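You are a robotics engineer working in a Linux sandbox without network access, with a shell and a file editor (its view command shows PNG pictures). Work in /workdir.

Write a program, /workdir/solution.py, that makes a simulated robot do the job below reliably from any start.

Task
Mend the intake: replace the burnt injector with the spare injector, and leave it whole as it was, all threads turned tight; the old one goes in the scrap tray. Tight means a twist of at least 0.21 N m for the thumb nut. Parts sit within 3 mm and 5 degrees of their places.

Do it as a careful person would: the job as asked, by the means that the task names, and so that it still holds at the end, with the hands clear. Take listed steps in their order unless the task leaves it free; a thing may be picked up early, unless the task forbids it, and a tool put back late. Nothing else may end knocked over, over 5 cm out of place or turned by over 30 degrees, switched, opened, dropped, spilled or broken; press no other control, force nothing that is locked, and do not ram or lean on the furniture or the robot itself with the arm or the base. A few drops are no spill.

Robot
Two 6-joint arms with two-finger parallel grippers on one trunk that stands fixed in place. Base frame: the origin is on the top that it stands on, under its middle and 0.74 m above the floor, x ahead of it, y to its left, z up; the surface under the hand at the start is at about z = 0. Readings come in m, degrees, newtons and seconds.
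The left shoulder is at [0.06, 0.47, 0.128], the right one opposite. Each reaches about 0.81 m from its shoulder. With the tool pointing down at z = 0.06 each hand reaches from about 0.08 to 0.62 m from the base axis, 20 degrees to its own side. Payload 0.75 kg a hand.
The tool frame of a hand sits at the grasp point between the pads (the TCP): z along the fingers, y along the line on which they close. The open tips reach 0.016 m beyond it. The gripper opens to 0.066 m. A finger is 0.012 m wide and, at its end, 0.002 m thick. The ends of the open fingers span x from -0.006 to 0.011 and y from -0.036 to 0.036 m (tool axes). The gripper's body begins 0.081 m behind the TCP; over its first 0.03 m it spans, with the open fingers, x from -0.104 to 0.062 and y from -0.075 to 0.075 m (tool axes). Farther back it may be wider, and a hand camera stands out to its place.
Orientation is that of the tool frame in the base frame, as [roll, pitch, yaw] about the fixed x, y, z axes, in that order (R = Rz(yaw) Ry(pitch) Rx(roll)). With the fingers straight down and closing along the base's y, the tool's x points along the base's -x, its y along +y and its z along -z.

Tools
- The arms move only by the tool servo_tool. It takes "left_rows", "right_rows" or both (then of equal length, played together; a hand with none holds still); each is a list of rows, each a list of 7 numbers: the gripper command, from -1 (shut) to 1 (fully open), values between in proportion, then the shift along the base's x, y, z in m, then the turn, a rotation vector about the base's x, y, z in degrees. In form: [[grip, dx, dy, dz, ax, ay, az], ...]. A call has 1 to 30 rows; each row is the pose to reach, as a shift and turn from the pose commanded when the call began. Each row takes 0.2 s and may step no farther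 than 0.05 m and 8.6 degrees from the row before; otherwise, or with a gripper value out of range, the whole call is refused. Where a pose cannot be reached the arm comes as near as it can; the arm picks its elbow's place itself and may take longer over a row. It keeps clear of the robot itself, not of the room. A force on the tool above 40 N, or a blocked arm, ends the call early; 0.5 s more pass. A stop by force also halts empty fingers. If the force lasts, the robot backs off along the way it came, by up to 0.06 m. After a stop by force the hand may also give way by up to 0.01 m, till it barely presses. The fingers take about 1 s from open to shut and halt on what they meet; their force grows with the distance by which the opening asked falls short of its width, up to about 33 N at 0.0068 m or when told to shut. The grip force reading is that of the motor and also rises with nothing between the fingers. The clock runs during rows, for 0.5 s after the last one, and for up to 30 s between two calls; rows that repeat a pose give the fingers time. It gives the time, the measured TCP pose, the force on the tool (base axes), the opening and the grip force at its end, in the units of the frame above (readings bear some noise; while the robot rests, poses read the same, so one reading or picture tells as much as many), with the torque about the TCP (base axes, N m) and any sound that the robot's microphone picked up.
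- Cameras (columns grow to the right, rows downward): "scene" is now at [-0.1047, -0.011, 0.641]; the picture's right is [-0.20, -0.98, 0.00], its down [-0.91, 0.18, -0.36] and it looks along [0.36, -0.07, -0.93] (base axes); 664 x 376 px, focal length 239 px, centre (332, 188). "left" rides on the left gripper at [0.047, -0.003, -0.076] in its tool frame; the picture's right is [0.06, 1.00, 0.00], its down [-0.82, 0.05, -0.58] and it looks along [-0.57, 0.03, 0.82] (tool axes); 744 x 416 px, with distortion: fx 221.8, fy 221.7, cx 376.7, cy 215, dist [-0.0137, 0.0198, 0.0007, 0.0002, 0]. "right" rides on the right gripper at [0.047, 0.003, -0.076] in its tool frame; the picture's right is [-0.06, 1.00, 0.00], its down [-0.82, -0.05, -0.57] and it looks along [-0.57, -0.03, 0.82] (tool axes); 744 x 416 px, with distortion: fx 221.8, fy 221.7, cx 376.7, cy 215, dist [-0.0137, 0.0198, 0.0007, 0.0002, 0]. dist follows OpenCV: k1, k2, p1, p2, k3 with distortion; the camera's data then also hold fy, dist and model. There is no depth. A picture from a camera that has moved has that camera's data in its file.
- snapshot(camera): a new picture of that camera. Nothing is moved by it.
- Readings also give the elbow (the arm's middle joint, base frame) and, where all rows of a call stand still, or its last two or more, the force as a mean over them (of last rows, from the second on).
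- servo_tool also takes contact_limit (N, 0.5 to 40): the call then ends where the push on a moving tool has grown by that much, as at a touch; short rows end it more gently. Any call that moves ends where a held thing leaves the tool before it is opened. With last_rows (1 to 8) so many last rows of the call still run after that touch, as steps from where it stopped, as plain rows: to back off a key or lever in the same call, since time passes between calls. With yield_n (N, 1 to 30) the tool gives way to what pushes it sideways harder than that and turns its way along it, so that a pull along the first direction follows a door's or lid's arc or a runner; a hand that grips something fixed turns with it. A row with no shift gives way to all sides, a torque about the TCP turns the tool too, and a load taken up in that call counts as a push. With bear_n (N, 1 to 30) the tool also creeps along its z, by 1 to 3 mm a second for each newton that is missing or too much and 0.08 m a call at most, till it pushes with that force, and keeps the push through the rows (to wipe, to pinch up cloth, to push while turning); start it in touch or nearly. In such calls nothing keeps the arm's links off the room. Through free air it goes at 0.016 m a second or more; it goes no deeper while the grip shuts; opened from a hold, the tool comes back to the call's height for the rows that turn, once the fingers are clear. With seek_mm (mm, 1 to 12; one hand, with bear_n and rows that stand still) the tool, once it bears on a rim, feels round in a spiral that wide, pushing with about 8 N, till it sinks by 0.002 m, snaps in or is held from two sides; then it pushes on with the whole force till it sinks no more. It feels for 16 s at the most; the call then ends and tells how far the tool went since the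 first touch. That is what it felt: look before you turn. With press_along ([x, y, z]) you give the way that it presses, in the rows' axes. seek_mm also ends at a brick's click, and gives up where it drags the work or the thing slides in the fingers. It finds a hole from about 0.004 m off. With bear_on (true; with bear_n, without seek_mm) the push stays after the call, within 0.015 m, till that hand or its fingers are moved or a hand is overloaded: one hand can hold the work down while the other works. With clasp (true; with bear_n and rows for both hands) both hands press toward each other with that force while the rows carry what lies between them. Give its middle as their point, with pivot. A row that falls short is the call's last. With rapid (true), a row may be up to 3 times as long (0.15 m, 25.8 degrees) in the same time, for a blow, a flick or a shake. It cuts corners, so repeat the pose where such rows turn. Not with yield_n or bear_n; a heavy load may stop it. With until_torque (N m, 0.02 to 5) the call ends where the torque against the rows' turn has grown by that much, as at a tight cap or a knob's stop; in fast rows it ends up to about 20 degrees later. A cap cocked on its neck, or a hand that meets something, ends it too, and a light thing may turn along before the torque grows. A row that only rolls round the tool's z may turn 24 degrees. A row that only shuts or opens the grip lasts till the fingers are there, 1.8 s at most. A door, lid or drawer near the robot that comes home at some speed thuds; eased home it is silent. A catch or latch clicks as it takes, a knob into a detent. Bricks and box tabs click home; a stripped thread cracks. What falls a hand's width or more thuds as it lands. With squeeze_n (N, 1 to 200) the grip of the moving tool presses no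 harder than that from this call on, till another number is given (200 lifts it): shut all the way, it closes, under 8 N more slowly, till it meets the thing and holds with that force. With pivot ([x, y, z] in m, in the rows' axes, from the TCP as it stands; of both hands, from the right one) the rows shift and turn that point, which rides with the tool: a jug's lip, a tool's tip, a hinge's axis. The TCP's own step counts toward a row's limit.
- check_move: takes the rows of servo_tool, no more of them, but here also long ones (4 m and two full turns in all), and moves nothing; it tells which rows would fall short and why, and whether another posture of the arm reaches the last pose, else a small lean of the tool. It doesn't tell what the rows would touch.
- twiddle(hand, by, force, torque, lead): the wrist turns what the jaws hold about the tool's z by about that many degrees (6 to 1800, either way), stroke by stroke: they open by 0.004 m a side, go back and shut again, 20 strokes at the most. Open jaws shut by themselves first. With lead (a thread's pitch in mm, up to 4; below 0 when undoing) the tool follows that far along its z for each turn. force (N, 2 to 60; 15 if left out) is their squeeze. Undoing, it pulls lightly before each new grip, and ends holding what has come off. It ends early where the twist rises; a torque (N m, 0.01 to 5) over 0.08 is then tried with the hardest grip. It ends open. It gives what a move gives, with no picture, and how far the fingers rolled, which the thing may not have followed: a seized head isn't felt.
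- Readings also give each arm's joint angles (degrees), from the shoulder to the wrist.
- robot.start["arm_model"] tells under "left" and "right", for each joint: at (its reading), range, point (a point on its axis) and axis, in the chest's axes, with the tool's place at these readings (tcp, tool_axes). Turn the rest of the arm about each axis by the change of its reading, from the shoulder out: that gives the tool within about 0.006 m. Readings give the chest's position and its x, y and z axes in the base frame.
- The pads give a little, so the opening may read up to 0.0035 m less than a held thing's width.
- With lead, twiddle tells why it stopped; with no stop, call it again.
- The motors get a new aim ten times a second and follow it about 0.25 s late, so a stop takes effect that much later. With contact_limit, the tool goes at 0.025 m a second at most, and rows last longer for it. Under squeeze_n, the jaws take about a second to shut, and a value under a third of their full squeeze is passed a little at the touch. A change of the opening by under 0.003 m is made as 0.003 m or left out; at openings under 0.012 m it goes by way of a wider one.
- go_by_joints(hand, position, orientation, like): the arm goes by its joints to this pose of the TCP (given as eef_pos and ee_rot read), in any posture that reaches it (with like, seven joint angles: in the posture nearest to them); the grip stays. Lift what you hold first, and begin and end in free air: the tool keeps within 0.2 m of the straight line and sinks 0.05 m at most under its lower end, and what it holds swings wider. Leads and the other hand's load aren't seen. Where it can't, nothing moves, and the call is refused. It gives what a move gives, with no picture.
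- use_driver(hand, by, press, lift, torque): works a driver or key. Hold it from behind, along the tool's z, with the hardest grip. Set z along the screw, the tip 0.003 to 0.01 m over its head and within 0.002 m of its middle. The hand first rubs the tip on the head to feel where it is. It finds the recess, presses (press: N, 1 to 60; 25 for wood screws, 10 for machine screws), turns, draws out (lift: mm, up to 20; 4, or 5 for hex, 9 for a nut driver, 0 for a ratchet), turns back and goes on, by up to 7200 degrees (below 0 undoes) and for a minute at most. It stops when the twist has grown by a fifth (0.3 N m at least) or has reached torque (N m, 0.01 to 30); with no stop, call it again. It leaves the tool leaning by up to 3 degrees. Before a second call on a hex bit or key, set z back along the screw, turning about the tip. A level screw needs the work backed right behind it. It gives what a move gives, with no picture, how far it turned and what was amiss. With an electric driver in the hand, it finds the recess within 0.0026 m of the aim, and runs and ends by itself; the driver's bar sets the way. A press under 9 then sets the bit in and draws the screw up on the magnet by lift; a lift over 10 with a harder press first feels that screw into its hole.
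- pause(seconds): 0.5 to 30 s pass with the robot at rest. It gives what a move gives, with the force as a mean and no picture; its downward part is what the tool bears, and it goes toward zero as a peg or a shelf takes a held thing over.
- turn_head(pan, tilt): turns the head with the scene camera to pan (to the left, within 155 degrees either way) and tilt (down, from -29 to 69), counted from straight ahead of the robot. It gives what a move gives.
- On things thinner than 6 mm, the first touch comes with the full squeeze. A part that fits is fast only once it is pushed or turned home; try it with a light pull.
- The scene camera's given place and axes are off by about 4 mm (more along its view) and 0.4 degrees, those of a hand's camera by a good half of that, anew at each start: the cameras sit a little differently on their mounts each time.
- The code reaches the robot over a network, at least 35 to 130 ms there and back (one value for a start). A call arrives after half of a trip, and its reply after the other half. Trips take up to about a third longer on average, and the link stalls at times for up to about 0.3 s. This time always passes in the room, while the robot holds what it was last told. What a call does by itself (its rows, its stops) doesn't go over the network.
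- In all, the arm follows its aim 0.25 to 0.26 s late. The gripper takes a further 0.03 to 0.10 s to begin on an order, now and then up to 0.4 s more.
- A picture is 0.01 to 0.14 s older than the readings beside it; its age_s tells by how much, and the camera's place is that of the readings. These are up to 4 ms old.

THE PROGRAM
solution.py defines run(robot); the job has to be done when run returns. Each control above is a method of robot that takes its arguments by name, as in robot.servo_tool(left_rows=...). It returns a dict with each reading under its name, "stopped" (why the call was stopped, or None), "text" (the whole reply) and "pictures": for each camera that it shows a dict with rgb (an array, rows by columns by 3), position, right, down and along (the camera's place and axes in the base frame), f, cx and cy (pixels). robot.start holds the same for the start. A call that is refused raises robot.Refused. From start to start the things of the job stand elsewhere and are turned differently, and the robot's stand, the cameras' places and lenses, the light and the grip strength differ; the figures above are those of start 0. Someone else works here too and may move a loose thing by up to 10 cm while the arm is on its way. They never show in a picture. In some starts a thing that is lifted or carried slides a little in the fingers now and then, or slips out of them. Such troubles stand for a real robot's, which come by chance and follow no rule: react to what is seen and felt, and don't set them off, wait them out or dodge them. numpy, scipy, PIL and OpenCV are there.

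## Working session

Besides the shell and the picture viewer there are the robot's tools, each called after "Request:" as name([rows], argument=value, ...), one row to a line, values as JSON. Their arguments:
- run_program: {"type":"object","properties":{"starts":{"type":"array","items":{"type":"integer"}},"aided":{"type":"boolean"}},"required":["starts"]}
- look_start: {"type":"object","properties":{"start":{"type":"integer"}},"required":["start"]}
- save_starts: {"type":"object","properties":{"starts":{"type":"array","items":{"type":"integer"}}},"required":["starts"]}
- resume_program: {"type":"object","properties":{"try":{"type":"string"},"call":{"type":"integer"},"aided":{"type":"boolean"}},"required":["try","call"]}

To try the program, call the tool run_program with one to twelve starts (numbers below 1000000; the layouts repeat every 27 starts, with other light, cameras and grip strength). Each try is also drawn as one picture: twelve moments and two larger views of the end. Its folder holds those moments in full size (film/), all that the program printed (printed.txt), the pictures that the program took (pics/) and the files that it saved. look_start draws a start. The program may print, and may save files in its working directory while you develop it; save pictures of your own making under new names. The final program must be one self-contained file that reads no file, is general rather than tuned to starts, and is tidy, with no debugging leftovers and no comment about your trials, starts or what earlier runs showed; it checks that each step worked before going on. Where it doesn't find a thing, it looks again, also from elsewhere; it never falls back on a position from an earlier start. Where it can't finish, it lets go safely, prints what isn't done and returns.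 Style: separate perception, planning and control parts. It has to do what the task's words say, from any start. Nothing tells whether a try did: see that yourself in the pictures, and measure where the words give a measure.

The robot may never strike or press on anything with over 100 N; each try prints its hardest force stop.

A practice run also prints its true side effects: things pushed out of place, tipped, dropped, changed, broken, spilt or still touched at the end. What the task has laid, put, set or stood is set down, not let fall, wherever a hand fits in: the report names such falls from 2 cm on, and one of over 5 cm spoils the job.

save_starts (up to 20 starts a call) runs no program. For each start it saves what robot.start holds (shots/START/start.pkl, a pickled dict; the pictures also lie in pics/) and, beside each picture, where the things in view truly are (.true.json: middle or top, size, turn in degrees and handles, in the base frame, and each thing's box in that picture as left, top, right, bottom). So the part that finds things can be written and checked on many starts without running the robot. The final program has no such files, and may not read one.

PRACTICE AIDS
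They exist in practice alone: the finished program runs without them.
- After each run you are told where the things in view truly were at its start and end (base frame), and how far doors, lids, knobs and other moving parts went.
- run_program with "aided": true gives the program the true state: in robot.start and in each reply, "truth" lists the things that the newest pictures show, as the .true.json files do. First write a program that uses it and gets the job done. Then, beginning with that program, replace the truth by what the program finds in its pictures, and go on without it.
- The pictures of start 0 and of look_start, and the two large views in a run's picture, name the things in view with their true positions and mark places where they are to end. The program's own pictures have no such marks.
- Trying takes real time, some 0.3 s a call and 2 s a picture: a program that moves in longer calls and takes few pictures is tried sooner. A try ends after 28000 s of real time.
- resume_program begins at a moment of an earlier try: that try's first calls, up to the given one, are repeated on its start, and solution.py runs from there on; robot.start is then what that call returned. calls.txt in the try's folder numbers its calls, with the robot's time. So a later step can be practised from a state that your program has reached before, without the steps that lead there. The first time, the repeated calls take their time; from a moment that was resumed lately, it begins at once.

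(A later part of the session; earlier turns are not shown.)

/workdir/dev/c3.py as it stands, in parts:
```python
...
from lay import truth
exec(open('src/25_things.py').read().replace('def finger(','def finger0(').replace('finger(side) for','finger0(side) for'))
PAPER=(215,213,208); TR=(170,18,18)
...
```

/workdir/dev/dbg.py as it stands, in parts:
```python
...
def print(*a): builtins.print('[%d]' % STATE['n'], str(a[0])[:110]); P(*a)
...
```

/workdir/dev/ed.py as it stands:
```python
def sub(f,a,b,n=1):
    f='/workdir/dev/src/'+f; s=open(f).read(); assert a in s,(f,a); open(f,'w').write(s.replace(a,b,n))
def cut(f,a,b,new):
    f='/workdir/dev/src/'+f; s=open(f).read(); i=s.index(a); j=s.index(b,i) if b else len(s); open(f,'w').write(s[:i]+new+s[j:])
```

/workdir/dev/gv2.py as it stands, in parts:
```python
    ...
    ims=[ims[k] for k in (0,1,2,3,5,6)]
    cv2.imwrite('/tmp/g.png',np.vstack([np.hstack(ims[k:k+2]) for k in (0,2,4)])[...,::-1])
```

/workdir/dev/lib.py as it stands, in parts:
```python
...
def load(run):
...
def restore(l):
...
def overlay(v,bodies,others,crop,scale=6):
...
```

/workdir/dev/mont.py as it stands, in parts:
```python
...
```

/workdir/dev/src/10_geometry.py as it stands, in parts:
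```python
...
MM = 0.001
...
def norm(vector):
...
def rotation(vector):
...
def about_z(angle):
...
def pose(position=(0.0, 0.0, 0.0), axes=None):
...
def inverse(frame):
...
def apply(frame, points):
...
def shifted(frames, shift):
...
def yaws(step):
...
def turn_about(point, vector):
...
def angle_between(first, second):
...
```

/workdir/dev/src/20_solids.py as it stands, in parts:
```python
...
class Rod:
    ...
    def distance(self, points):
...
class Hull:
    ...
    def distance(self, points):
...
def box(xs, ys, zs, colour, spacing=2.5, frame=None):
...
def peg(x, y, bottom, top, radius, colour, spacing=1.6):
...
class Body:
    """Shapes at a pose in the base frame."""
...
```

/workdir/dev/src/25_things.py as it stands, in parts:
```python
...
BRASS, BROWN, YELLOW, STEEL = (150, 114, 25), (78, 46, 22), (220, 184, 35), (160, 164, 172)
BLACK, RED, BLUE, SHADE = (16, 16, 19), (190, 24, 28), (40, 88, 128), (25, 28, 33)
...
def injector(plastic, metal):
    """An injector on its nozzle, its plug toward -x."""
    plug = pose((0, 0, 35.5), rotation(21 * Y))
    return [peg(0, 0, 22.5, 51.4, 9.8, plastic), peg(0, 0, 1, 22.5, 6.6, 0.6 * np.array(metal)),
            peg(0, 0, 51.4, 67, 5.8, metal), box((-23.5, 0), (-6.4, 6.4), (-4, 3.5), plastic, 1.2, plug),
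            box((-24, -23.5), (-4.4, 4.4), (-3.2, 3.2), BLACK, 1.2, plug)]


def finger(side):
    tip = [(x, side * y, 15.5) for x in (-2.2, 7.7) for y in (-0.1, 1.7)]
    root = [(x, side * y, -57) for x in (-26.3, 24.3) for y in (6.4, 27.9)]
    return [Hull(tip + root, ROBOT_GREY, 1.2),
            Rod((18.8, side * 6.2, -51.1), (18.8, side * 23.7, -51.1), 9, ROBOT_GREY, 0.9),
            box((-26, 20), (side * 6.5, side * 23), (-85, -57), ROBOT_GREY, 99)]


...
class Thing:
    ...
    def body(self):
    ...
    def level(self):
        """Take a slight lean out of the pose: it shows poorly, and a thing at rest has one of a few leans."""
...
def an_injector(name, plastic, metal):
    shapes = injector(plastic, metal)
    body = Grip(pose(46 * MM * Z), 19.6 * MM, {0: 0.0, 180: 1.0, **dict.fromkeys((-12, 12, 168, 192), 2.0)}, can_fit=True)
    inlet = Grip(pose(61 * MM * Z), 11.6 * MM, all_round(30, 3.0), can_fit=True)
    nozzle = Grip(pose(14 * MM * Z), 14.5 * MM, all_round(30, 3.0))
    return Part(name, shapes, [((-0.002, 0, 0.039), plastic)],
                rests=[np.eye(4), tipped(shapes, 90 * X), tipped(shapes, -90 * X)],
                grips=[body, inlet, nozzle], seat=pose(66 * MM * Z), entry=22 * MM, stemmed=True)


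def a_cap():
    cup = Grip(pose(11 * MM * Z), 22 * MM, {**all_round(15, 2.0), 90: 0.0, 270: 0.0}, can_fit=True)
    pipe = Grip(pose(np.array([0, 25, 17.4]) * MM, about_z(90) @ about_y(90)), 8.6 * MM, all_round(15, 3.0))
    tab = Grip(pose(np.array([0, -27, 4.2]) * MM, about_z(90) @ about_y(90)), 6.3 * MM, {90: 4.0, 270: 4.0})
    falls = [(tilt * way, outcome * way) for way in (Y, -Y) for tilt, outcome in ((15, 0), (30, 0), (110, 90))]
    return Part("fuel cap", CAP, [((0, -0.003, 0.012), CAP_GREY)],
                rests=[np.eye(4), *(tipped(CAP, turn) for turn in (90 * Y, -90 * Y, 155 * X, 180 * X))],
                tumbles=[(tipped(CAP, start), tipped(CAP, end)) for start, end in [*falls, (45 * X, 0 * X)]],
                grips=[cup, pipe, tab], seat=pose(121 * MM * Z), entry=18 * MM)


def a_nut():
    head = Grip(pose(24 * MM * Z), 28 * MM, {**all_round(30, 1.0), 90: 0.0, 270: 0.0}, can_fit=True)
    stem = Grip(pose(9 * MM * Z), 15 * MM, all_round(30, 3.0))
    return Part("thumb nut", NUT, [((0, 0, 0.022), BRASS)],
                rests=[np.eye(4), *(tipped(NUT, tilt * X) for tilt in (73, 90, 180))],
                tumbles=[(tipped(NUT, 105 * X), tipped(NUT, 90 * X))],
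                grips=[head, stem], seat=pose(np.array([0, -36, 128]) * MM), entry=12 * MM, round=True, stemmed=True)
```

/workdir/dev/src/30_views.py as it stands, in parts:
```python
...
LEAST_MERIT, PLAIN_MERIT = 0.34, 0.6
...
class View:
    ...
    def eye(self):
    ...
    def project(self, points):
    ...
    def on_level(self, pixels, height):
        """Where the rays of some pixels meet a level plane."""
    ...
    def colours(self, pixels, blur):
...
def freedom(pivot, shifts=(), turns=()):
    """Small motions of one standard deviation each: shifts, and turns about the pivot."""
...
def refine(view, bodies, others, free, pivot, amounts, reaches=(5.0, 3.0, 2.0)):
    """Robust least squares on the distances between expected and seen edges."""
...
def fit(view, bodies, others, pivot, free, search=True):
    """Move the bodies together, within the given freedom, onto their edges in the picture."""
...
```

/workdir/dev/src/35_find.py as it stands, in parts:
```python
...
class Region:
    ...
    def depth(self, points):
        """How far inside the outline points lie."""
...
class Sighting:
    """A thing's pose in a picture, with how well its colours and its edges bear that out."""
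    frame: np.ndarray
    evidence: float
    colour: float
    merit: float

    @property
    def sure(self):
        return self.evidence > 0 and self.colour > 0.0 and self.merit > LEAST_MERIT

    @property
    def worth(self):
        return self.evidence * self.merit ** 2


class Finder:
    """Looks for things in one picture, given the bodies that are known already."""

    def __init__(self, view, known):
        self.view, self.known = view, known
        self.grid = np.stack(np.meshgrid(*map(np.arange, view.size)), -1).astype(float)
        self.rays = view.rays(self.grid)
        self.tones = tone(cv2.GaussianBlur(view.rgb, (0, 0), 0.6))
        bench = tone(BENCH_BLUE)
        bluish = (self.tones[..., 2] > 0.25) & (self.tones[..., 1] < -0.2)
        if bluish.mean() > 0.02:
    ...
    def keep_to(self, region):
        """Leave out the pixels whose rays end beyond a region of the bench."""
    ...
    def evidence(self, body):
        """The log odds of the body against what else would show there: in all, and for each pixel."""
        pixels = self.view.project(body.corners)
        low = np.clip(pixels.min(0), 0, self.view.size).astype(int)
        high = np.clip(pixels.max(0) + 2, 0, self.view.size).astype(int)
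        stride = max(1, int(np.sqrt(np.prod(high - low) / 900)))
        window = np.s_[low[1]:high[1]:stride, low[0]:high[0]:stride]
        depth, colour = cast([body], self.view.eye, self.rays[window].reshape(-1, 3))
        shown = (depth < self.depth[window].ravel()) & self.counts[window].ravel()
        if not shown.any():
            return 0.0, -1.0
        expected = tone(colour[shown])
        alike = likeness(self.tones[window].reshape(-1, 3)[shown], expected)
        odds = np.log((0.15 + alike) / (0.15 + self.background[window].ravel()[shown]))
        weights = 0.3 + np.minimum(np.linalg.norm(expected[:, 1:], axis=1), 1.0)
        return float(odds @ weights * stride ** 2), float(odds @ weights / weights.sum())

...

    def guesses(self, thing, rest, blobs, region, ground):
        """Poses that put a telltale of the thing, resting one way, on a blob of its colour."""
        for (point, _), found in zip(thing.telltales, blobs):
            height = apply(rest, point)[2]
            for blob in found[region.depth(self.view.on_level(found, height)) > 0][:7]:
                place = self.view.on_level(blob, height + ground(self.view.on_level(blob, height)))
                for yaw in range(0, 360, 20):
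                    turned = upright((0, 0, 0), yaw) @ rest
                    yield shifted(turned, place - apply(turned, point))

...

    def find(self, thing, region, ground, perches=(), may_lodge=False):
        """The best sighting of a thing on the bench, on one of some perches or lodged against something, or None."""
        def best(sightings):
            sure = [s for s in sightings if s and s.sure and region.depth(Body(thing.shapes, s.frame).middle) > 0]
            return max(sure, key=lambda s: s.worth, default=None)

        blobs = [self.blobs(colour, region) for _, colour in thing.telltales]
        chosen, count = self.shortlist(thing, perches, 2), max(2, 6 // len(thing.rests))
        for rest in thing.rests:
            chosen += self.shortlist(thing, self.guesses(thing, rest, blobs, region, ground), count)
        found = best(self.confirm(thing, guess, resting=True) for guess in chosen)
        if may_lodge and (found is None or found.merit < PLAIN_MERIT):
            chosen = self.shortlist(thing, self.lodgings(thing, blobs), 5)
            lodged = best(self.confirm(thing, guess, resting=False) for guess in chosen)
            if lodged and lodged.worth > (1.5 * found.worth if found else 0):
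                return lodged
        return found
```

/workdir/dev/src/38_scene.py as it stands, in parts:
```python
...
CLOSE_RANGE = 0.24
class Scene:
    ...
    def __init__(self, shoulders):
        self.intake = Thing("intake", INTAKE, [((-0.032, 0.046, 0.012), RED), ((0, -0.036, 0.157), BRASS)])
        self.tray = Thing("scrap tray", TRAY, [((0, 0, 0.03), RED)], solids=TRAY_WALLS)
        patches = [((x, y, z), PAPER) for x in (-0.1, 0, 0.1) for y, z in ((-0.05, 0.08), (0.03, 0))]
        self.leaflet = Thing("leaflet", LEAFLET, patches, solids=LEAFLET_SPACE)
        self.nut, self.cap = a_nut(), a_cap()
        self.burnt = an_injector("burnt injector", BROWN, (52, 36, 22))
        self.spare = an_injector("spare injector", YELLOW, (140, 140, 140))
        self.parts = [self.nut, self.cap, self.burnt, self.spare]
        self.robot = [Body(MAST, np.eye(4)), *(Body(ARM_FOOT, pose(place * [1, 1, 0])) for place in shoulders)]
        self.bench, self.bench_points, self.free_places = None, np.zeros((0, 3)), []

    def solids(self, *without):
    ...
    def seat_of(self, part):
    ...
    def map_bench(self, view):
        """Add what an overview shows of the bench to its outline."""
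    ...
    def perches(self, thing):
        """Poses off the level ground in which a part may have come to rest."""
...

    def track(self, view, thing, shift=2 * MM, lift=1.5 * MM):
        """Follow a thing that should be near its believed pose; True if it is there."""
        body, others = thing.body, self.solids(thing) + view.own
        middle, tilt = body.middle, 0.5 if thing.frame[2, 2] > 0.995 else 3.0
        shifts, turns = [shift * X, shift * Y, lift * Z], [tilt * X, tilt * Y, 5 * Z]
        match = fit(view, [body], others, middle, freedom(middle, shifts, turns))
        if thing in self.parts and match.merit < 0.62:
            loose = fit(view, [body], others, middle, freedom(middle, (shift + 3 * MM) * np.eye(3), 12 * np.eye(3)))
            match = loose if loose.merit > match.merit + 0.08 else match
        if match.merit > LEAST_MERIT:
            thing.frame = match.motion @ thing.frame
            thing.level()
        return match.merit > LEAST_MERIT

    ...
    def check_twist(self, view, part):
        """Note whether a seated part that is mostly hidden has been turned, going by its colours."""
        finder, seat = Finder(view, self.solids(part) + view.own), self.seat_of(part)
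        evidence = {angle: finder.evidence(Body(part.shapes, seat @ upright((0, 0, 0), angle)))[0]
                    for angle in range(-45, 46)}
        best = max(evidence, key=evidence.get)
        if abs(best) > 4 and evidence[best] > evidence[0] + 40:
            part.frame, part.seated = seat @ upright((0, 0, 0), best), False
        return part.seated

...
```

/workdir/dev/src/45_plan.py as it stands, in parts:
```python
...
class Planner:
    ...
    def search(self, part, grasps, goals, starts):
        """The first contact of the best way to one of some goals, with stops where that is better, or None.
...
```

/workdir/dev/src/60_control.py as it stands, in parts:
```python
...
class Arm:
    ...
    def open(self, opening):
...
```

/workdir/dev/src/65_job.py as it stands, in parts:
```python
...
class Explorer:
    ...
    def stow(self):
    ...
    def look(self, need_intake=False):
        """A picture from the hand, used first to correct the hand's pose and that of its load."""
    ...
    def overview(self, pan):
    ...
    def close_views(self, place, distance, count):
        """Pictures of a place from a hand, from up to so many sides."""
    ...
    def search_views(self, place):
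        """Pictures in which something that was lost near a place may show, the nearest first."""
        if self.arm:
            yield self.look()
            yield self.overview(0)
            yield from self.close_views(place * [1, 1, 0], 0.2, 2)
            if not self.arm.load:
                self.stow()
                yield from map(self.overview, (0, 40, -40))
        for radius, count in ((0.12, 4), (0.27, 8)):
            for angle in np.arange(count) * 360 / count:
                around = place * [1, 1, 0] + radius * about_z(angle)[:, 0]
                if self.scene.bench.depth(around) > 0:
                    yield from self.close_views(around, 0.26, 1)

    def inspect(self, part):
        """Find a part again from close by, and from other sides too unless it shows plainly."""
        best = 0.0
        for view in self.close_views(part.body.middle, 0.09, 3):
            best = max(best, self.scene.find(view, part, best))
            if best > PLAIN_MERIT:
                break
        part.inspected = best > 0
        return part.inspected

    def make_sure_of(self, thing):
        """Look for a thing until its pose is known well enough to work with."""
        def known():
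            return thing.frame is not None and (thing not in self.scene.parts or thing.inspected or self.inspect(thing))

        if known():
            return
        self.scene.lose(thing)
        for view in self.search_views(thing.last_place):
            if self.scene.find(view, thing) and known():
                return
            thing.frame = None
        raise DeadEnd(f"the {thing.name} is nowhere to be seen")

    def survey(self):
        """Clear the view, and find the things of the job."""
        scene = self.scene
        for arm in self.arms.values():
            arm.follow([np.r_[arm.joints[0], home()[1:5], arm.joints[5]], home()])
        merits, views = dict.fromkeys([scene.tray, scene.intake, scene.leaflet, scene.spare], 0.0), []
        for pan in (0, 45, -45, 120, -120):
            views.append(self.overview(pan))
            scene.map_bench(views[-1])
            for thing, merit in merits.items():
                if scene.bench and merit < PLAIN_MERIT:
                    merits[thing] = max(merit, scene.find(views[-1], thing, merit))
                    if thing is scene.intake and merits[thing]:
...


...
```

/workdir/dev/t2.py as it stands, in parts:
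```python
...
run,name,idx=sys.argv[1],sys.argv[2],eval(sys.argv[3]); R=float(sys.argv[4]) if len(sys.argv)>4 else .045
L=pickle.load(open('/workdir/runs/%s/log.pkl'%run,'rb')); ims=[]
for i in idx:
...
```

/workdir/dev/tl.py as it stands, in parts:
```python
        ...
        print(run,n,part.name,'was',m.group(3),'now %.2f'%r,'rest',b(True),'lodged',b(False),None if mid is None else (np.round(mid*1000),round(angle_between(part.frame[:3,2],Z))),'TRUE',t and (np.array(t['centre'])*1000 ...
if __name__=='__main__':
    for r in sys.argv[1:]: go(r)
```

```bash
cd /workdir/dev && grep -h -E "find#.*spare|TRANSFER spare" ../runs/028_start75/dbg.txt ../runs/028_start76/dbg.txt ../runs/028_start84/dbg.txt | cut -c1-90; cat > tv.py <<'EOF'
from lib import *
def tile(run,n,name,size=380,ov=True):
    L=pickle.load(open('/workdir/runs/%s/log.pkl'%run,'rb')); v,sc=restore(L[n]); part=getattr(sc,name)
    t=L[n]['truth'][part.name]; c=v.project(np.array(t['centre'])); d=norm(np.array(t['centre'])-v.eye); h=int(v.focal[0]*.05/d)
    x0,y0=int(max(0,c[0]-h)),int(max(0,c[1]-h)); crop=np.array([x0,y0,x0+2*h,y0+2*h]); S=size/(2*h)
    part.frame=L[min(n+1,len(L)-1)]['things'][part.name]
    if ov and part.frame is not None: im=overlay(v,[part.body],sc.solids(part)+v.own,crop,S)
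    else: im=cv2.resize(v.rgb[crop[1]:crop[3],crop[0]:crop[2]],None,fx=S,fy=S,interpolation=cv2.INTER_CUBIC)
    out=np.zeros((size,size,3),np.uint8); im=im[:size,:size]; out[:im.shape[0],:im.shape[1]]=np.uint8(255*(im/255.)**.7); cv2.putText(out,'%s #%d'%(run[4:],n),(4,14),0,.5,(255,255,255),1); return out
def sheet(tiles,cols=4):
    tiles=tiles+[0*tiles[0]]*(-len(tiles)%cols)
    cv2.imwrite('/tmp/g.png',np.vstack([np.hstack(tiles[k:k+cols]) for k in range(0,len(tiles),cols)])[...,::-1])
if __name__=='__main__':
    T=[]
    for a in sys.argv[1:]:
        run,name,ns=a.split(':'); T+=[tile(run,int(n.rstrip('r')),name,ov=not n.endswith('r')) for n in ns.split(',')]
    sheet(T)
EOF
python3 tv.py 028_start79:spare:34r,39r,41r,46r 028_start86:burnt:45r,45,61r,61
```

```text
[  4   11]   find#0 spare injector 0.67 [187.4 133.6  -0. ] y-99.6 t0.0 0.16/48 0.15/56 0.
[  9   36]   find#2 spare injector 0.75 [188.2 133.9   0.5] y-97.5 t0.0 0.00/0 0.00/0 0.75
[142  246] TRANSFER spare injector ('left', 'lean 0', 'yaw -97', 0.0196, 0.013, 0.0) 0.0s
[157  278]   find#31 spare injector 0.0 None 0.10/83 0.12/151 TRUE [-29. 157.   9.] y-144.
[159  282]   find#32 spare injector 0.66 [  2.  132.7   9.6] y36.5 t89.8 0.21/48 0.36/48 0
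[162  289]   find#33 spare injector 0.53 [  0.6 134.7   9.4] y36.5 t90.0 0.00/0 0.00/0 0.1
[164  298]   find#34 spare injector 0.0 [  0.6 134.7   9.4] y36.5 t90.0 0.00/0 0.00/0 0.24
[166  306]   find#35 spare injector 0.0 [  0.6 134.7   9.4] y36.5 t90.0 0.00/0 0.00/0 0.22
[166  306] TRANSFER spare injector ('left', 'lean 7', 'yaw 127', 0.0116, 0.013, 3.0) 0.9s
[192  340] TRANSFER spare injector ('left', 'lean 45', 'yaw 2', 0.0116, 0.013, 3.0) 0.9s
[217  377] TRANSFER spare injector ('left', 'lean 0', 'yaw 84', 0.0196, 0.013, 0.0) 0.0s
[  4    7]   find#0 spare injector 0.35 [-19.5 135.    9.7] y-80.7 t89.9 0.16/70 0.13/67 0
[  6   25]   find#1 spare injector 0.41 [-16.5 131.6   9.4] y-77.3 t89.5 0.15/57 0.23/55 0
[  8   34]   find#2 spare injector 0.8 [ 12.1 135.2  -0. ] y-99.6 t0.0 0.12/76 0.06/54 0.8
[ 17   64]   find#6 spare injector 0.68 [ 11.7 136.4   0.2] y-103.1 t0.0 0.00/0 0.00/0 0.1
[158  281] TRANSFER spare injector ('left', 'lean 0', 'yaw 167', 0.0116, 0.013, 3.0) 0.1s
[178  318]   find#35 spare injector 0.0 None 0.00/0 0.00/0 0.27/23 0.34/20 0.00/0 0.00/0 0
[180  323]   find#36 spare injector 0.6 [ 76.9 158.2   9.9] y-95.5 t90.3 0.17/51 0.15/59 0
[183  331]   find#37 spare injector 0.43 [ 76.7 160.3  10.6] y-95.9 t90.0 0.00/23 0.00/23 
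[185  340]   find#38 spare injector 0.56 [ 76.3 161.2   8.8] y-93.9 t90.0 0.00/0 0.00/0 0.
[188  351]   find#39 spare injector 0.0 [ 76.3 161.2   8.8] y-93.9 t90.0 0.00/0 0.00/0 0.1
[188  351] TRANSFER spare injector ('left', 'lean 45', 'yaw -2', 0.0116, 0.013, 3.0) 0.7s
[214  389] TRANSFER spare injector ('left', 'lean 0', 'yaw -48', 0.0196, 0.013, 0.0) 0.0s
[  4   11]   find#0 spare injector 0.34 [585.6 -87.2   9.5] y43.6 t89.6 0.09/47 0.09/47 0.
[  6   27]   find#1 spare injector 0.56 [533.4 -57.8  -0. ] y171.4 t0.0 0.13/64 0.18/49 0.
[  8   31]   find#2 spare injector 0.0 [533.4 -57.8  -0. ] y171.4 t0.0 0.30/42 0.14/48 0.2
[ 10   36]   find#3 spare injector 0.0 [533.4 -57.8  -0. ] y171.4 t0.0 0.00/0 0.00/0 0.26/
[ 12   42]   find#4 spare injector 0.0 [533.4 -57.8  -0. ] y171.4 t0.0 0.00/0 0.00/0 0.30/
[ 17   56]   find#6 spare injector 0.78 [530.2 -61.   -0.1] y147.9 t0.0 0.00/0 0.00/0 0.78
[160  276] TRANSFER spare injector ('right', 'lean 30', 'yaw 28', 0.0116, 0.013, 3.0) 0.6s
[178  310]   find#35 spare injector 0.0 None 0.00/0 0.00/0 TRUE [428. -38.  11.] y133.0 t9
[180  314]   find#36 spare injector 0.61 [459.7 -20.   10. ] y-47.1 t90.4 0.25/54 0.09/43 
[183  320]   find#37 spare injector 0.55 [459.1 -20.4  12.9] y-46.4 t95.1 0.00/0 0.00/0 0.
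[185  329]   find#38 spare injector 0.0 [459.1 -20.4  12.9] y-46.4 t95.1 0.00/0 0.00/0 0.2
[188  339]   find#39 spare injector 0.0 [459.1 -20.4  12.9] y-46.4 t95.1 0.00/0 0.00/0 0.2
[188  339] TRANSFER spare injector ('right', 'lean 5', 'yaw 43', 0.0116, 0.013, 3.0) 0.7s
[212  376] TRANSFER spare injector ('right', 'lean 45', 'yaw 90', 0.0116, 0.013, 3.0) 0.5s
```

View /tmp/g.png

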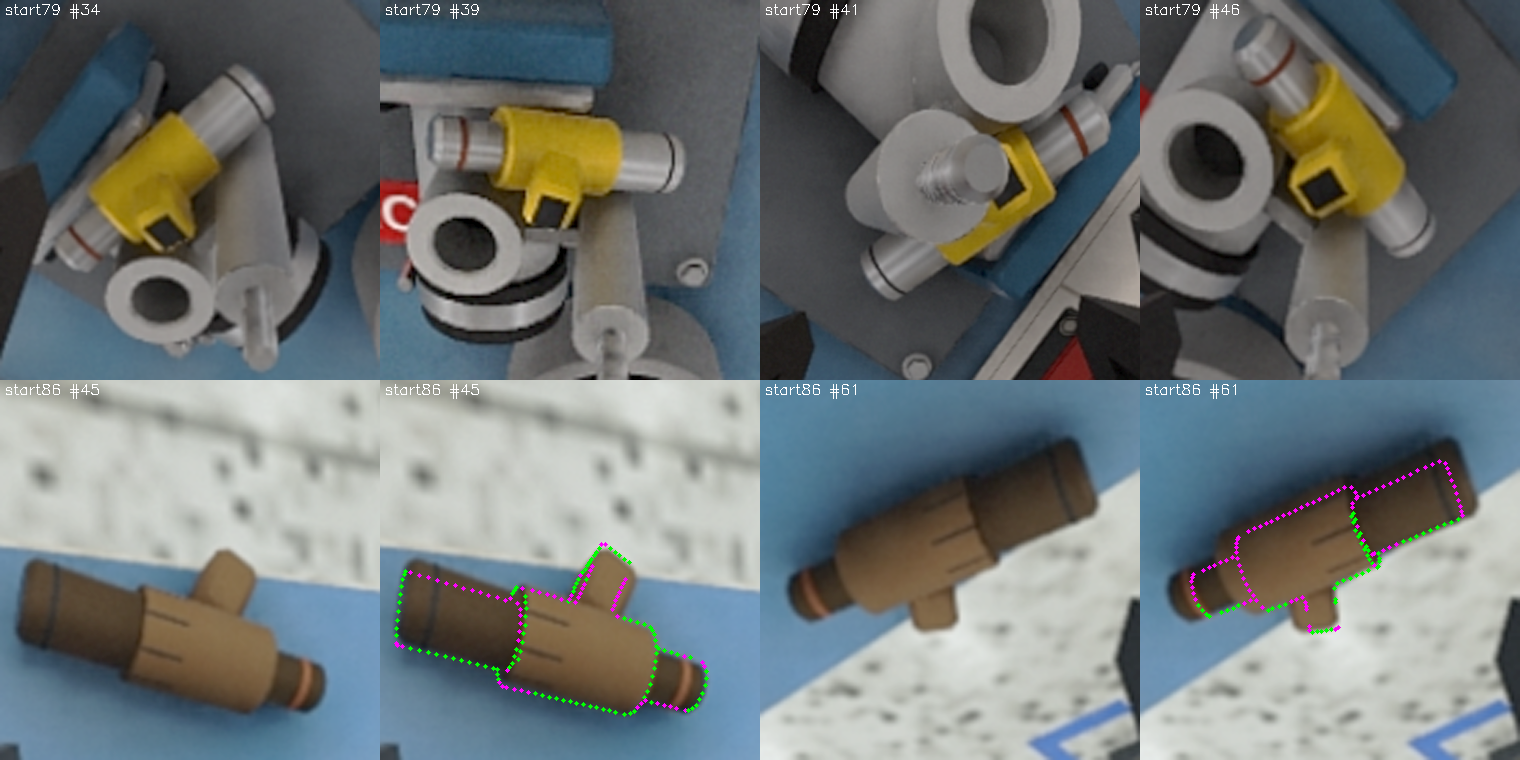

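```bash
cd /workdir/dev && cat > fi.py <<'EOF'
from lib import *
import re
def collect():
    out=[]
    for run in ['028_start75','028_start76','028_start84','028_start86','028_start83','028_start72','028_start91','028_start94','026_start23','026_start41','026_start25','026_start12']:
        d='/workdir/runs/'+run; L=pickle.load(open(d+'/log.pkl','rb')); n=None
        for line in open(d+'/dbg.txt'):
            m=re.search(r'look#(\d+)',line)
            if m: n=int(m.group(1))
            m=re.search(r'track (spare|burnt) injector True \[(.*?)\] y(\S+) t(\S+)',line)
            if m and n is not None and n+1<len(L):
                name=m.group(1); f=L[n]['things'][name+' injector']
                if f is None or (out and out[-1][:2]==(run,n)): continue
                v,sc=restore(L[n]); part=getattr(sc,name); t=L[n]['truth'][part.name]
                if abs(angle_between(f[:3,2],Z)-t.get('tilt',0))>8 or norm(part.body.middle-t['centre'])>.02 or norm(part.body.middle-v.eye)>.2: continue
                out.append((run,n,name,v,sc.solids(part)+v.own,f,t))
    return out
if __name__=='__main__':
    C=collect(); print(len(C),C[0][-1]); 
    from collections import Counter; print(Counter((c[2],c[6].get('tilt',0)>45,c[5][2,3]>.05) for c in C))
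    for c in C: c[3]._blurred={}
    pickle.dump(C,open('/tmp/C.pkl','wb'))
EOF
python3 fi.py
```

```text
154 {'name': 'spare injector', 'centre': [0.183, 0.142, 0.034], 'size': [0.02, 0.034, 0.068], 'yaw': 173.0, 'tilt': 0, 'foot_top_z': [0.0, 0.068]}
Counter({('spare', False, np.False_): 53, ('burnt', False, np.True_): 40, ('spare', True, np.False_): 29, ('burnt', False, np.False_): 13, ('spare', False, np.True_): 11, ('burnt', True, np.False_): 8})
```

```bash
cd /workdir/dev && cat > fi2.py <<'EOF'
from lib import *
C=pickle.load(open('/tmp/C.pkl','rb')); rng=np.random.default_rng(0)
which=sys.argv[1]
C=[c for c in C if c[2]==which]; lying=[c for c in C if c[6].get('tilt',0)>45]; up=[c for c in C if c not in lying] if False else [c for c in C if c[6].get('tilt',0)<=45]
C=lying[:20]+[up[k] for k in rng.permutation(len(up))[:16]]
P0=dict(rb=9.8,z0=22.5,z1=51.4,rn=6.6,n0=1,ri=5.8,top=67,pz=35.5,pa=21,pl=23.5,pw=6.4,lo=-4,hi=3.5,bw=4.4,bh=3.2,k=0.6,m=1.0)
def model(p):
    plastic,metal=(YELLOW,(140,140,140)) if which=='spare' else (BROWN,(52,36,22)); metal=np.array(metal)*p['m']
    plug=pose((0,0,p['pz']),rotation(p['pa']*Y)); c=(p['lo']+p['hi'])/2
    return [peg(0,0,p['z0'],p['z1'],p['rb'],plastic),peg(0,0,p['n0'],p['z0'],p['rn'],p['k']*metal),peg(0,0,p['z1'],p['top'],p['ri'],metal),
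      box((-p['pl'],0),(-p['pw'],p['pw']),(p['lo'],p['hi']),plastic,1.2,plug),box((-p['pl']-.5,-p['pl']),(-p['bw'],p['bw']),(c-p['bh'],c+p['bh']),BLACK,1.2,plug)]
F=[c[5] for c in C]
def score(p,update=False,search=False):
    S=model(p); out=[]
    for k,c in enumerate(C):
        b=Body(S,F[k]); free=freedom(b.middle,1.5*MM*np.eye(3),3*np.eye(3))
        m=fit(c[3],[b],c[4],b.middle,free*2) if search else refine(c[3],[b],c[4],free,b.middle,np.zeros(6),(3.,2.))
        if update: F[k]=m.motion@F[k]
        out.append(m.share*m.count**.3)
    return np.array(out)
p=dict(P0); p.update(rn=7.8,n0=0,top=68,lo=-5,hi=5) 
print('old',score(P0).mean()); score(p,True,True); best=score(p,True).mean(); print('new',best,flush=True)
import time; t0=time.time()
for it in range(4):
    for key in p:
        if key in('n0','top') or time.time()-t0>500: continue
        step={'pa':3,'k':.2,'m':.15}.get(key,.7)*(1 if it<2 else .5)
        for s in (1,-1):
            q=dict(p); q[key]+=s*step; v=score(q).mean()
            if v>best: p,best=q,v; break
    best=score(p,True).mean(); print(it,round(best,3),{k:round(v,2) for k,v in p.items()},flush=True)
EOF
export OMP_NUM_THREADS=1; (timeout 570 python3 fi2.py spare > /tmp/a.txt 2>&1 & timeout 570 python3 fi2.py burnt > /tmp/b.txt 2>&1; wait); cat /tmp/a.txt /tmp/b.txt
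```

```text
old 2.7214759618600457
new 2.736802546644672
0 2.98 {'rb': 9.8, 'z0': 21.8, 'z1': 51.4, 'rn': 7.8, 'n0': 0, 'ri': 5.8, 'top': 68, 'pz': 35.5, 'pa': 21, 'pl': 23.5, 'pw': 6.4, 'lo': -4.3, 'hi': 4.3, 'bw': 4.4, 'bh': 3.2, 'k': 0.8, 'm': 1.15}
1 3.071 {'rb': 9.8, 'z0': 21.1, 'z1': 51.4, 'rn': 7.1, 'n0': 0, 'ri': 5.8, 'top': 68, 'pz': 34.8, 'pa': 21, 'pl': 23.5, 'pw': 6.4, 'lo': -4.3, 'hi': 3.6, 'bw': 4.4, 'bh': 3.2, 'k': 1.0, 'm': 1.15}
2 3.147 {'rb': 9.8, 'z0': 21.45, 'z1': 51.75, 'rn': 7.45, 'n0': 0, 'ri': 5.8, 'top': 68, 'pz': 35.15, 'pa': 21, 'pl': 23.5, 'pw': 6.4, 'lo': -4.3, 'hi': 3.6, 'bw': 4.4, 'bh': 3.2, 'k': 0.9, 'm': 1.22}
3 3.175 {'rb': 9.8, 'z0': 21.1, 'z1': 51.75, 'rn': 7.8, 'n0': 0, 'ri': 5.8, 'top': 68, 'pz': 35.15, 'pa': 21, 'pl': 23.5, 'pw': 6.4, 'lo': -4.3, 'hi': 3.95, 'bw': 4.4, 'bh': 3.2, 'k': 0.9, 'm': 1.22}
old 2.4486602310965577
new 2.8926742752043837
0 2.94 {'rb': 9.8, 'z0': 22.5, 'z1': 52.1, 'rn': 7.8, 'n0': 0, 'ri': 5.8, 'top': 68, 'pz': 35.5, 'pa': 21, 'pl': 23.5, 'pw': 6.4, 'lo': -4.3, 'hi': 4.3, 'bw': 4.4, 'bh': 3.2, 'k': 0.6, 'm': 0.85}
1 2.949 {'rb': 9.8, 'z0': 22.5, 'z1': 52.1, 'rn': 7.8, 'n0': 0, 'ri': 5.8, 'top': 68, 'pz': 35.5, 'pa': 21, 'pl': 23.5, 'pw': 6.4, 'lo': -4.3, 'hi': 4.3, 'bw': 4.4, 'bh': 3.2, 'k': 0.8, 'm': 0.7}
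2 2.962 {'rb': 9.8, 'z0': 22.5, 'z1': 51.75, 'rn': 7.8, 'n0': 0, 'ri': 5.8, 'top': 68, 'pz': 35.5, 'pa': 21, 'pl': 23.5, 'pw': 6.4, 'lo': -4.3, 'hi': 4.65, 'bw': 4.4, 'bh': 3.2, 'k': 0.7, 'm': 0.62}
3 2.976 {'rb': 9.8, 'z0': 22.5, 'z1': 52.1, 'rn': 7.8, 'n0': 0, 'ri': 5.8, 'top': 68, 'pz': 35.15, 'pa': 21, 'pl': 23.5, 'pw': 6.4, 'lo': -4.3, 'hi': 4.65, 'bw': 4.4, 'bh': 3.2, 'k': 0.7, 'm': 0.62}
```

```bash
cd /workdir/dev && cat > /tmp/e.py <<'EOF'
import sys; sys.path.insert(0,'/workdir/dev')
from ed import *
cut('25_things.py','    plug = pose((0, 0, 35.5)','\n\ndef finger','''    plug = pose((0, 0, 35.3), rotation(21 * Y))
    return [peg(0, 0, 21.8, 51.9, 9.8, plastic), peg(0, 0, 0, 21.8, 7.8, 0.8 * np.array(metal)),
            peg(0, 0, 51.9, 68, 5.8, metal), box((-23.5, 0), (-6.4, 6.4), (-4.3, 4.3), plastic, 1.2, plug),
            box((-24, -23.5), (-4.4, 4.4), (-3.2, 3.2), BLACK, 1.2, plug)]
''')
sub('25_things.py','14.5 * MM','15.6 * MM')
sub('38_scene.py','(52, 36, 22)','(40, 28, 17)')
sub('38_scene.py','(140, 140, 140)','(165, 165, 165)')
cut('35_find.py','    def guesses(self',None,'''
class Search:
    """Looks for one thing over a region of the bench in some pictures at once; the last of them leads."""

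    def __init__(self, thing, finders, region):
        self.thing, self.finders, self.region = thing, finders, region
        self.view, self.known = finders[-1].view, finders[-1].known
        self.blobs = [finders[-1].blobs(colour, region) for _, colour in thing.telltales]
        self.size = thing.shapes[0].extent

    def body(self, frame):
        return Body(self.thing.shapes, frame)

    def evidence(self, frame):
        return sum(finder.evidence(self.body(frame)) for finder in self.finders)

    def restings(self, rest, ground):
        """Poses that put a telltale of the thing, resting one way, on a blob of its colour."""
        for (point, _), blobs in zip(self.thing.telltales, self.blobs):
            height = apply(rest, point)[2]
            for blob in blobs[self.region.depth(self.view.on_level(blobs, height)) > 0][:7]:
                place = self.view.on_level(blob, height + ground(self.view.on_level(blob, height)))
                for yaw in yaws(20):
                    yield shifted(yaw @ rest, place - apply(yaw @ rest, point))

    def lodgings(self):
        """Poses, any way up, that put the first telltale on a blob of its colour, close to a known body."""
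        point, options = self.thing.telltales[0][0], []
        for blob, height in itertools.product(self.blobs[0][:3], np.arange(0.01, 0.17, 0.01)):
            place = self.view.on_level(blob, height)
            if 0 < min(body.distance(place[None])[0] for body in self.known) < 0.03:
                options.append(pose(place - point))
        for option in sorted(options, key=self.evidence, reverse=True)[:3]:
            for turn in Rotation.random(250, random_state=3).as_rotvec(degrees=True):
                yield turn_about(apply(option, point), turn) @ option

    def shortlist(self, frames, count):
        """So many poses that differ from each other, the likeliest by their colours."""
        chosen = []
        for frame in sorted(frames, key=self.evidence, reverse=True):
            if len(chosen) < count and all(norm(frame[:3, 3] - other[:3, 3]) > max(0.02, self.size)
                                           or self.thing.angle(frame, other) > 50 for other in chosen):
                chosen.append(frame)
        return chosen

    def climb(self, frame, axes):
        """Shift and turn a guess, along and about the chosen axes, while its evidence grows."""
        random, best = np.random.default_rng(2), self.evidence(frame)
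        for scale in np.geomspace(1.0, 0.1, 24 * np.count_nonzero(axes)):
            shift, turn = scale * random.normal(size=(2, 3)) * axes
            trial = shifted(turn_about(self.body(frame).middle, 12 * turn) @ frame, 0.25 * self.size * shift)
            evidence = self.evidence(trial)
            if evidence > best:
                frame, best = trial, evidence
        return frame

    def confirm(self, guess, resting):
        """Fit the thing's colours near a guess, and then its edges in each picture in turn."""
        frame, matches = self.climb(guess, [X + Y, Z] if resting else np.ones((2, 3))), []
        shift, turn = 2 * MM + 0.04 * self.size, min(10.0, 0.4 / self.size)
        rolls = [] if abs(frame[2, 2]) > 0.9 else [6 * frame[:3, 2], 4 * np.cross(Z, frame[:3, 2])]
        shifts, turns = shift * np.eye(3), turn * np.eye(3)
        if resting:
            shifts, turns = [shift * X, shift * Y, 0.5 * MM * Z], [turn * Z, *rolls]
        evidence = 0.0
        for finder in self.finders:
            body = self.body(frame)
            matches.append(fit(finder.view, [body], finder.known, body.middle, freedom(body.middle, shifts, turns)))
            frame = matches[-1].motion @ frame
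            evidence += finder.evidence(self.body(frame))
        merit = np.average([match.merit for match in matches], weights=[match.count + 0.1 for match in matches])
        return Sighting(frame, evidence, merit)

    def best(self, guesses, resting):
        sightings = [self.confirm(guess, resting) for guess in guesses]
        return max((sighting for sighting in sightings if sighting.sure
                    and self.region.depth(self.body(sighting.frame).middle) > 0), key=Sighting.worth, default=None)

    def run(self, ground, perches):
        """The best sighting on the ground, on one of some perches or, given several pictures, lodged; or None."""
        guesses, count = self.shortlist(perches, 2), max(2, 6 // len(self.thing.rests))
        for rest in self.thing.rests:
            guesses += self.shortlist(self.restings(rest, ground), count)
        found = self.best(guesses, resting=True)
        if len(self.finders) > 1 and (found is None or found.merit < PLAIN_MERIT):
            earlier = [] if self.thing.frame is None else [self.thing.frame]
            lodged = self.best(earlier + self.shortlist(self.lodgings(), 6), resting=False)
            if lodged and (found is None or lodged.worth() > 1.5 * found.worth()):
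                return lodged
        return found
''')
cut('35_find.py','    frame: np.ndarray\n    evidence','\n\nclass Finder','''    frame: np.ndarray
    evidence: float
    merit: float

    @property
    def sure(self):
        return self.evidence > 0 and self.merit > LEAST_MERIT

    def worth(self):
        return self.evidence * self.merit ** 2
''')
sub('35_find.py','''"""A thing's pose in a picture, with''','''"""A thing's pose, with''')
sub('35_find.py','''"""Looks for things in one picture, given the bodies that are known already."""''','''"""Weighs the colours of one picture, given the bodies that are known already."""''')
sub('35_find.py','''would show there: in all, and for each pixel."""''','''would show there."""''')
sub('35_find.py','return 0.0, -1.0','return 0.0')
sub('35_find.py','return float(odds @ weights * stride ** 2), float(odds @ weights / weights.sum())','return float(odds @ weights * stride ** 2)')
sub('38_scene.py','angle)))[0]\n','angle)))\n')
cut('38_scene.py','    def find(self','    def track(self','''    def find(self, views, thing, least=0.0):
        """Look for a thing anywhere in some pictures; returns the merit of the sighting, or 0 without a better one."""
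        finders = [Finder(view, self.solids(thing) + view.own) for view in views]
        if thing is self.leaflet:
            finders[-1].keep_to(self.bench)
        ground = self.ground if thing in self.parts else lambda _place: 0.0
        sighting = Search(thing, finders, self.bench).run(ground, self.perches(thing))
        if sighting is None or sighting.merit < least:
            return 0.0
        thing.frame = sighting.frame
        thing.level()
        if thing in self.parts:
            thing.seated = False
            thing.inspected = norm(thing.body.middle - views[-1].eye) < CLOSE_RANGE and sighting.merit > PLAIN_MERIT
            if len(views) == 1 and views[0].own:
                self.track(views[0], thing)
        return sighting.merit

''')
cut('65_job.py','        best = 0.0\n        for view in self.close_views','        return part.inspected','''        views, merits = [], [0.0]
        for view in self.close_views(part.body.middle, 0.09, 3):
            views.append(view)
            merits.append(self.scene.find(views, part))
            if merits[-1] > PLAIN_MERIT:
                break
        part.inspected = max(merits) > 0
''')
sub('65_job.py','''        for view in self.search_views(thing.last_place):
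            if self.scene.find(view, thing) and known():
                return
''','''        for views in self.search_views(thing.last_place):
            if self.scene.find(views, thing) and known():
                return
''')
cut('65_job.py','''        """Pictures in which something that was lost''','    def inspect','''        """Sets of pictures in which something that was lost near a place may show, the nearest first."""
        if self.arm:
            yield [self.look()]
            yield [self.overview(0)]
            yield from itertools.accumulate([view] for view in self.close_views(place * [1, 1, 0], 0.2, 3))
            if not self.arm.load:
                self.stow()
                yield from ([self.overview(pan)] for pan in (0, 40, -40))
        for radius, count in ((0.12, 4), (0.27, 8)):
            for angle in np.arange(count) * 360 / count:
                around = place * [1, 1, 0] + radius * about_z(angle)[:, 0]
                if self.scene.bench.depth(around) > 0:
                    yield from ([view] for view in self.close_views(around, 0.26, 1))

''')
sub('65_job.py','scene.find(views[-1], thing, merit)','scene.find(views[-1:], thing, merit)')
EOF
python3 /tmp/e.py; cat tf.py | head -50; cat > tl.py <<'EOF'
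from lib import *
import time,re
def go(run,name,groups):
    d='/workdir/runs/'+run; L=pickle.load(open(d+'/log.pkl','rb')); v0,s0=restore(L[0]); s0.map_bench(v0)
    for G in groups:
        _,sc=restore(L[G[0]]); sc.bench=s0.bench; part=getattr(sc,name); part.frame=None; views=[]
        for p in sc.parts: p.seated=p.frame is not None and norm(p.frame[:3,3]-sc.seat_of(p)[:3,3])<.003
        for n in G:
            views.append(restore(L[n])[0]); t=L[n]['truth'].get(part.name); t0=time.time(); calls=[]
            old=Search.best
            def spy(self,g,resting):
                s=old(self,g,resting); calls.append('%s %s'%('R' if resting else 'L','-' if s is None else '%.2f/%.0f'%(s.merit,s.evidence))); return s
            Search.best=spy; r=sc.find(views,part); Search.best=old
            mid=None if part.frame is None else apply(part.frame,{'thumb nut':(0,0,.0155),'fuel cap':(0,-.005,.0115)}.get(part.name,(-.007,0,.034)))
            print(run[4:],n,name,*calls,'->',None if mid is None else '%s t%.0f'%(np.round(mid*1000),angle_between(part.frame[:3,2],Z)),'TRUE',np.array(t['centre'])*1000,t.get('tilt'),'%.0fs'%(time.time()-t0),flush=True)
            if r>PLAIN_MERIT: break
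        print()
if __name__=='__main__':
    for a in sys.argv[1:]:
        run,name,gs=a.split(':'); go(run,name,[[int(n) for n in g.split(',')] for g in gs.split('/')])
EOF
export OMP_NUM_THREADS=1; (timeout 500 python3 tl.py 028_start79:spare:33,34,35/36,37,38/39,40,41/42,43,44/45,46,47/48,49,50 > /tmp/a.txt 2>&1 & timeout 500 python3 tl.py 028_start86:burnt:45,46,47/48,49,50 028_start83:burnt:33,34,35 028_start83:spare:3,4,5 028_start75:spare:33,34,35 028_start76:spare:37,38,39 028_start84:spare:37,38,39 > /tmp/b.txt 2>&1; wait); cat /tmp/a.txt /tmp/b.txt | grep .
```

```text
import sys,pickle,time,glob,os
for f in sorted(glob.glob('/workdir/dev/src/[1-3]*.py')): exec(open(f).read())
from lay import truth
np.set_printoptions(suppress=True,precision=1,linewidth=200)
def err(s,T,sym=360):
    if s is None: return 'NONE'
    if T is None: return '? %s %.0f c%.2f s%.2f'%(s.frame[:2,3]*1000,heading(s.frame[:,0]),s.colour,s.merit)
    d=norm((s.frame[:3,3]-T[:3,3])[:2])*1000; a=(heading(s.frame[:,0])-heading(T[:,0])+sym/2)%sym-sym/2
    return '%5.1f %5.1f c%.2f s%.2f%s'%(d,a,s.colour,s.merit,' !!' if d>15 or abs(a)>25 else '')
for i in map(int,sys.argv[1:]):
    t0=time.time(); st=pickle.load(open(f'/workdir/shots/{i}/start.pkl','rb')); t=truth(i); v=View(st['pictures']['scene'])
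    n=t['thumb nut']; F=upright([*n['centre'][:2],0],n['yaw']+90)@pose((0,.036,0)); T=t['intake scrap']; L=t.get('injector change leaflet'); S=t['spare injector']
    known=[Body(MAST,np.eye(4)),Body(ARM_FOOT,pose((.06,.47,0))),Body(ARM_FOOT,pose((.06,-.47,0)))]
    tray=Thing('tray',TRAY,[((0,0,.03),RED)]); intake=Thing('intake',INTAKE,[((-.032,.046,.012),RED),((0,-.036,.157),BRASS)])
    leaf=Thing('l',LEAFLET,[((x,y,z),PAPER) for x in (-.1,0,.1) for y,z in ((-.05,.08),(.03,0))]); sp=an_injector('s',YELLOW,(140,140,140))
    out=[]; R=Region(Finder(v,known).bench_places()); G=lambda p:0.
    s=Finder(v,known).find(tray,R,G); out.append(err(s,upright([*T['top'][:2],0],T['yaw']),180))
    if s: known.append(Body(TRAY,s.frame))
    s=Finder(v,known).find(intake,R,G); out.append(err(s,F))
    if s: known+=[Body(INTAKE,s.frame),Body(NUT,s.frame@pose((0,-.036,.128))),Body(CAP,s.frame@pose((0,0,.121)))]
    f=Finder(v,known); f.keep_to(R); s=f.find(leaf,R,G); out.append(err(s,L and upright([*L['centre'][:2],0],L['yaw'])))
    if s: known.append(Body(LEAFLET,s.frame))
    s=Finder(v,known).find(sp,R,G); out.append(err(s,upright([*S['centre'][:2],0],S['yaw']+90)@pose((.007,0,0)))+(' lying' if s and s.frame[2,2]<.5 else ''))
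    print('%3d'%i,' | '.join(out),'%.0fs'%(time.time()-t0),flush=True)
start79 33 spare R 0.39/386 -> [150.  18.  22.] t90 TRUE [137.  24.  77.] 67 3s
start79 34 spare R 0.41/171 L 0.51/2675 -> [140.  27.  73.] t64 TRUE [137.  24.  77.] 67 13s
start79 35 spare R - L 0.53/3356 -> [140.  27.  73.] t69 TRUE [137.  24.  77.] 67 20s
start79 36 spare R 0.37/40 -> [151.  25.  22.] t90 TRUE [137.  24.  77.] 67 3s
start79 37 spare R - L 0.45/1153 -> [148.  29.  74.] t123 TRUE [137.  24.  77.] 67 12s
start79 38 spare R - L 0.45/2347 -> [144.  31.  76.] t118 TRUE [137.  24.  77.] 67 19s
start79 39 spare R 0.51/493 -> [121.  28.  22.] t90 TRUE [137.  24.  77.] 67 4s
start79 40 spare R - L 0.46/2891 -> [139.  33.  70.] t102 TRUE [137.  24.  77.] 67 13s
start79 41 spare R - L 0.62/4865 -> [145.  31.  63.] t69 TRUE [137.  24.  77.] 67 15s
start79 42 spare R 0.43/365 -> [158.  25.  23.] t90 TRUE [137.  24.  77.] 67 3s
start79 43 spare R - L 0.48/2381 -> [145.  32.  75.] t76 TRUE [137.  24.  77.] 67 13s
start79 44 spare R - L 0.61/4273 -> [143.  25.  76.] t69 TRUE [137.  24.  77.] 67 16s
start79 45 spare R 0.40/219 -> [139.  47.  22.] t90 TRUE [137.  24.  77.] 67 3s
start79 46 spare R - L 0.47/4175 -> [147.  34.  65.] t109 TRUE [137.  24.  77.] 67 9s
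start79 47 spare R 0.38/208 L 0.57/4753 -> [139.  30.  69.] t64 TRUE [137.  24.  77.] 67 14s
start79 48 spare R 0.46/59 -> [154.  38.  22.] t90 TRUE [137.  24.  77.] 67 2s
start79 49 spare R - L 0.49/1266 -> [144.  31.  80.] t67 TRUE [137.  24.  77.] 67 8s
start79 50 spare R - L 0.65/3054 -> [146.  31.  64.] t64 TRUE [137.  24.  77.] 67 13s
start86 45 burnt R 0.43/2953 -> [569.  48.  16.] t90 TRUE [582.  43.   9.] 90 4s
start86 46 burnt R 0.35/3679 L 0.72/4797 -> [568.  48.  18.] t90 TRUE [582.  43.   9.] 90 12s
start86 48 burnt R 0.43/1977 -> [569.  53.  17.] t90 TRUE [582.  43.   9.] 90 4s
start86 49 burnt R 0.38/3869 L 0.70/4000 -> [567.  52.  20.] t90 TRUE [582.  43.   9.] 90 7s
start83 33 burnt R 0.45/1114 -> [101. -51. 119.] t0 TRUE [105. -49. 112.] 16 3s
start83 34 burnt R 0.34/2080 L 0.64/2778 -> [103. -49. 122.] t15 TRUE [105. -49. 112.] 16 11s
start83 3 spare R 0.63/900 -> [ 58. 224.  35.] t0 TRUE [ 61. 229.  34.] 0 4s
start75 33 spare R 0.69/2485 -> [-25. 157.   9.] t90 TRUE [-29. 157.   9.] 90 4s
start76 37 spare R 0.53/2490 -> [ 43. 170.   9.] t90 TRUE [ 47. 171.   9.] 90 4s
start76 38 spare R 0.57/5036 L 0.64/5004 -> [ 43. 170.   9.] t90 TRUE [ 47. 171.   9.] 90 16s
start76 39 spare R 0.61/7661 -> [ 43. 171.  10.] t90 TRUE [ 47. 171.   9.] 90 9s
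start84 37 spare R 0.61/2391 -> [429. -39.  10.] t90 TRUE [428. -38.  11.] 90 3s
```

```bash
cd /workdir/dev && cat > /tmp/e.py <<'EOF'
import sys; sys.path.insert(0,'/workdir/dev')
from ed import *
sub('35_find.py','''    def shortlist(self''','''    def variants(self, frame, flip):
        """A pose spun about the thing's own axis, after flipping it by an angle."""
        middle = pose(self.thing.shapes[0].middle)
        return [frame @ middle @ pose(axes=rotation(flip * X)) @ yaw @ inverse(middle) for yaw in yaws(20)]

    def shortlist(self''')
sub('35_find.py','''            lodged = self.best(earlier + self.shortlist(self.lodgings(), 6), resting=False)
''','''            lodged = self.best(earlier + self.shortlist(self.lodgings(), 5), resting=False)
            if lodged:
                spun = [self.shortlist(self.variants(lodged.frame, flip), 2) for flip in (0, 180)]
                lodged = self.best([lodged.frame, *spun[0], *spun[1]], resting=False)
''')
EOF
python3 /tmp/e.py; export OMP_NUM_THREADS=1; (timeout 500 python3 tl.py 028_start79:spare:33,34,35/36,37,38/39,40,41/42,43,44 > /tmp/a.txt 2>&1 & timeout 500 python3 tl.py 028_start79:spare:45,46,47/48,49,50/51,52,53/54,55,56/57,58,59 > /tmp/b.txt 2>&1; wait); cat /tmp/a.txt /tmp/b.txt | grep " L "
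```

```text
start79 34 spare R 0.41/171 L 0.51/2675 L 0.63/2703 -> [146.  31.  63.] t64 TRUE [137.  24.  77.] 67 15s
start79 37 spare R - L 0.45/1153 L 0.60/1561 -> [144.  24.  77.] t67 TRUE [137.  24.  77.] 67 12s
start79 40 spare R - L 0.35/2410 L 0.60/3031 -> [139.  28.  70.] t66 TRUE [137.  24.  77.] 67 16s
start79 43 spare R - L 0.48/2381 L 0.60/2549 -> [144.  25.  77.] t68 TRUE [137.  24.  77.] 67 12s
start79 44 spare R - L 0.61/4273 L 0.60/4244 -> [143.  26.  76.] t69 TRUE [137.  24.  77.] 67 15s
start79 46 spare R - L 0.47/4175 L 0.57/4285 -> [141.  30.  64.] t68 TRUE [137.  24.  77.] 67 16s
start79 47 spare R 0.38/208 L 0.61/4864 L 0.61/4905 -> [141.  31.  65.] t64 TRUE [137.  24.  77.] 67 19s
start79 49 spare R - L 0.49/1188 L 0.67/1437 -> [147.  29.  62.] t70 TRUE [137.  24.  77.] 67 13s
start79 52 spare R - L 0.43/2666 L 0.51/3154 -> [143.  25.  78.] t67 TRUE [137.  24.  77.] 67 15s
start79 53 spare R - L 0.54/4005 L 0.55/4001 -> [144.  25.  76.] t66 TRUE [137.  24.  77.] 67 14s
start79 55 spare R - L 0.52/276 L 0.50/253 -> [135.  46.  21.] t80 TRUE [137.  24.  77.] 67 9s
start79 56 spare R 0.34/219 L 0.44/3560 L 0.67/3889 -> [147.  31.  62.] t65 TRUE [137.  24.  77.] 67 15s
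```

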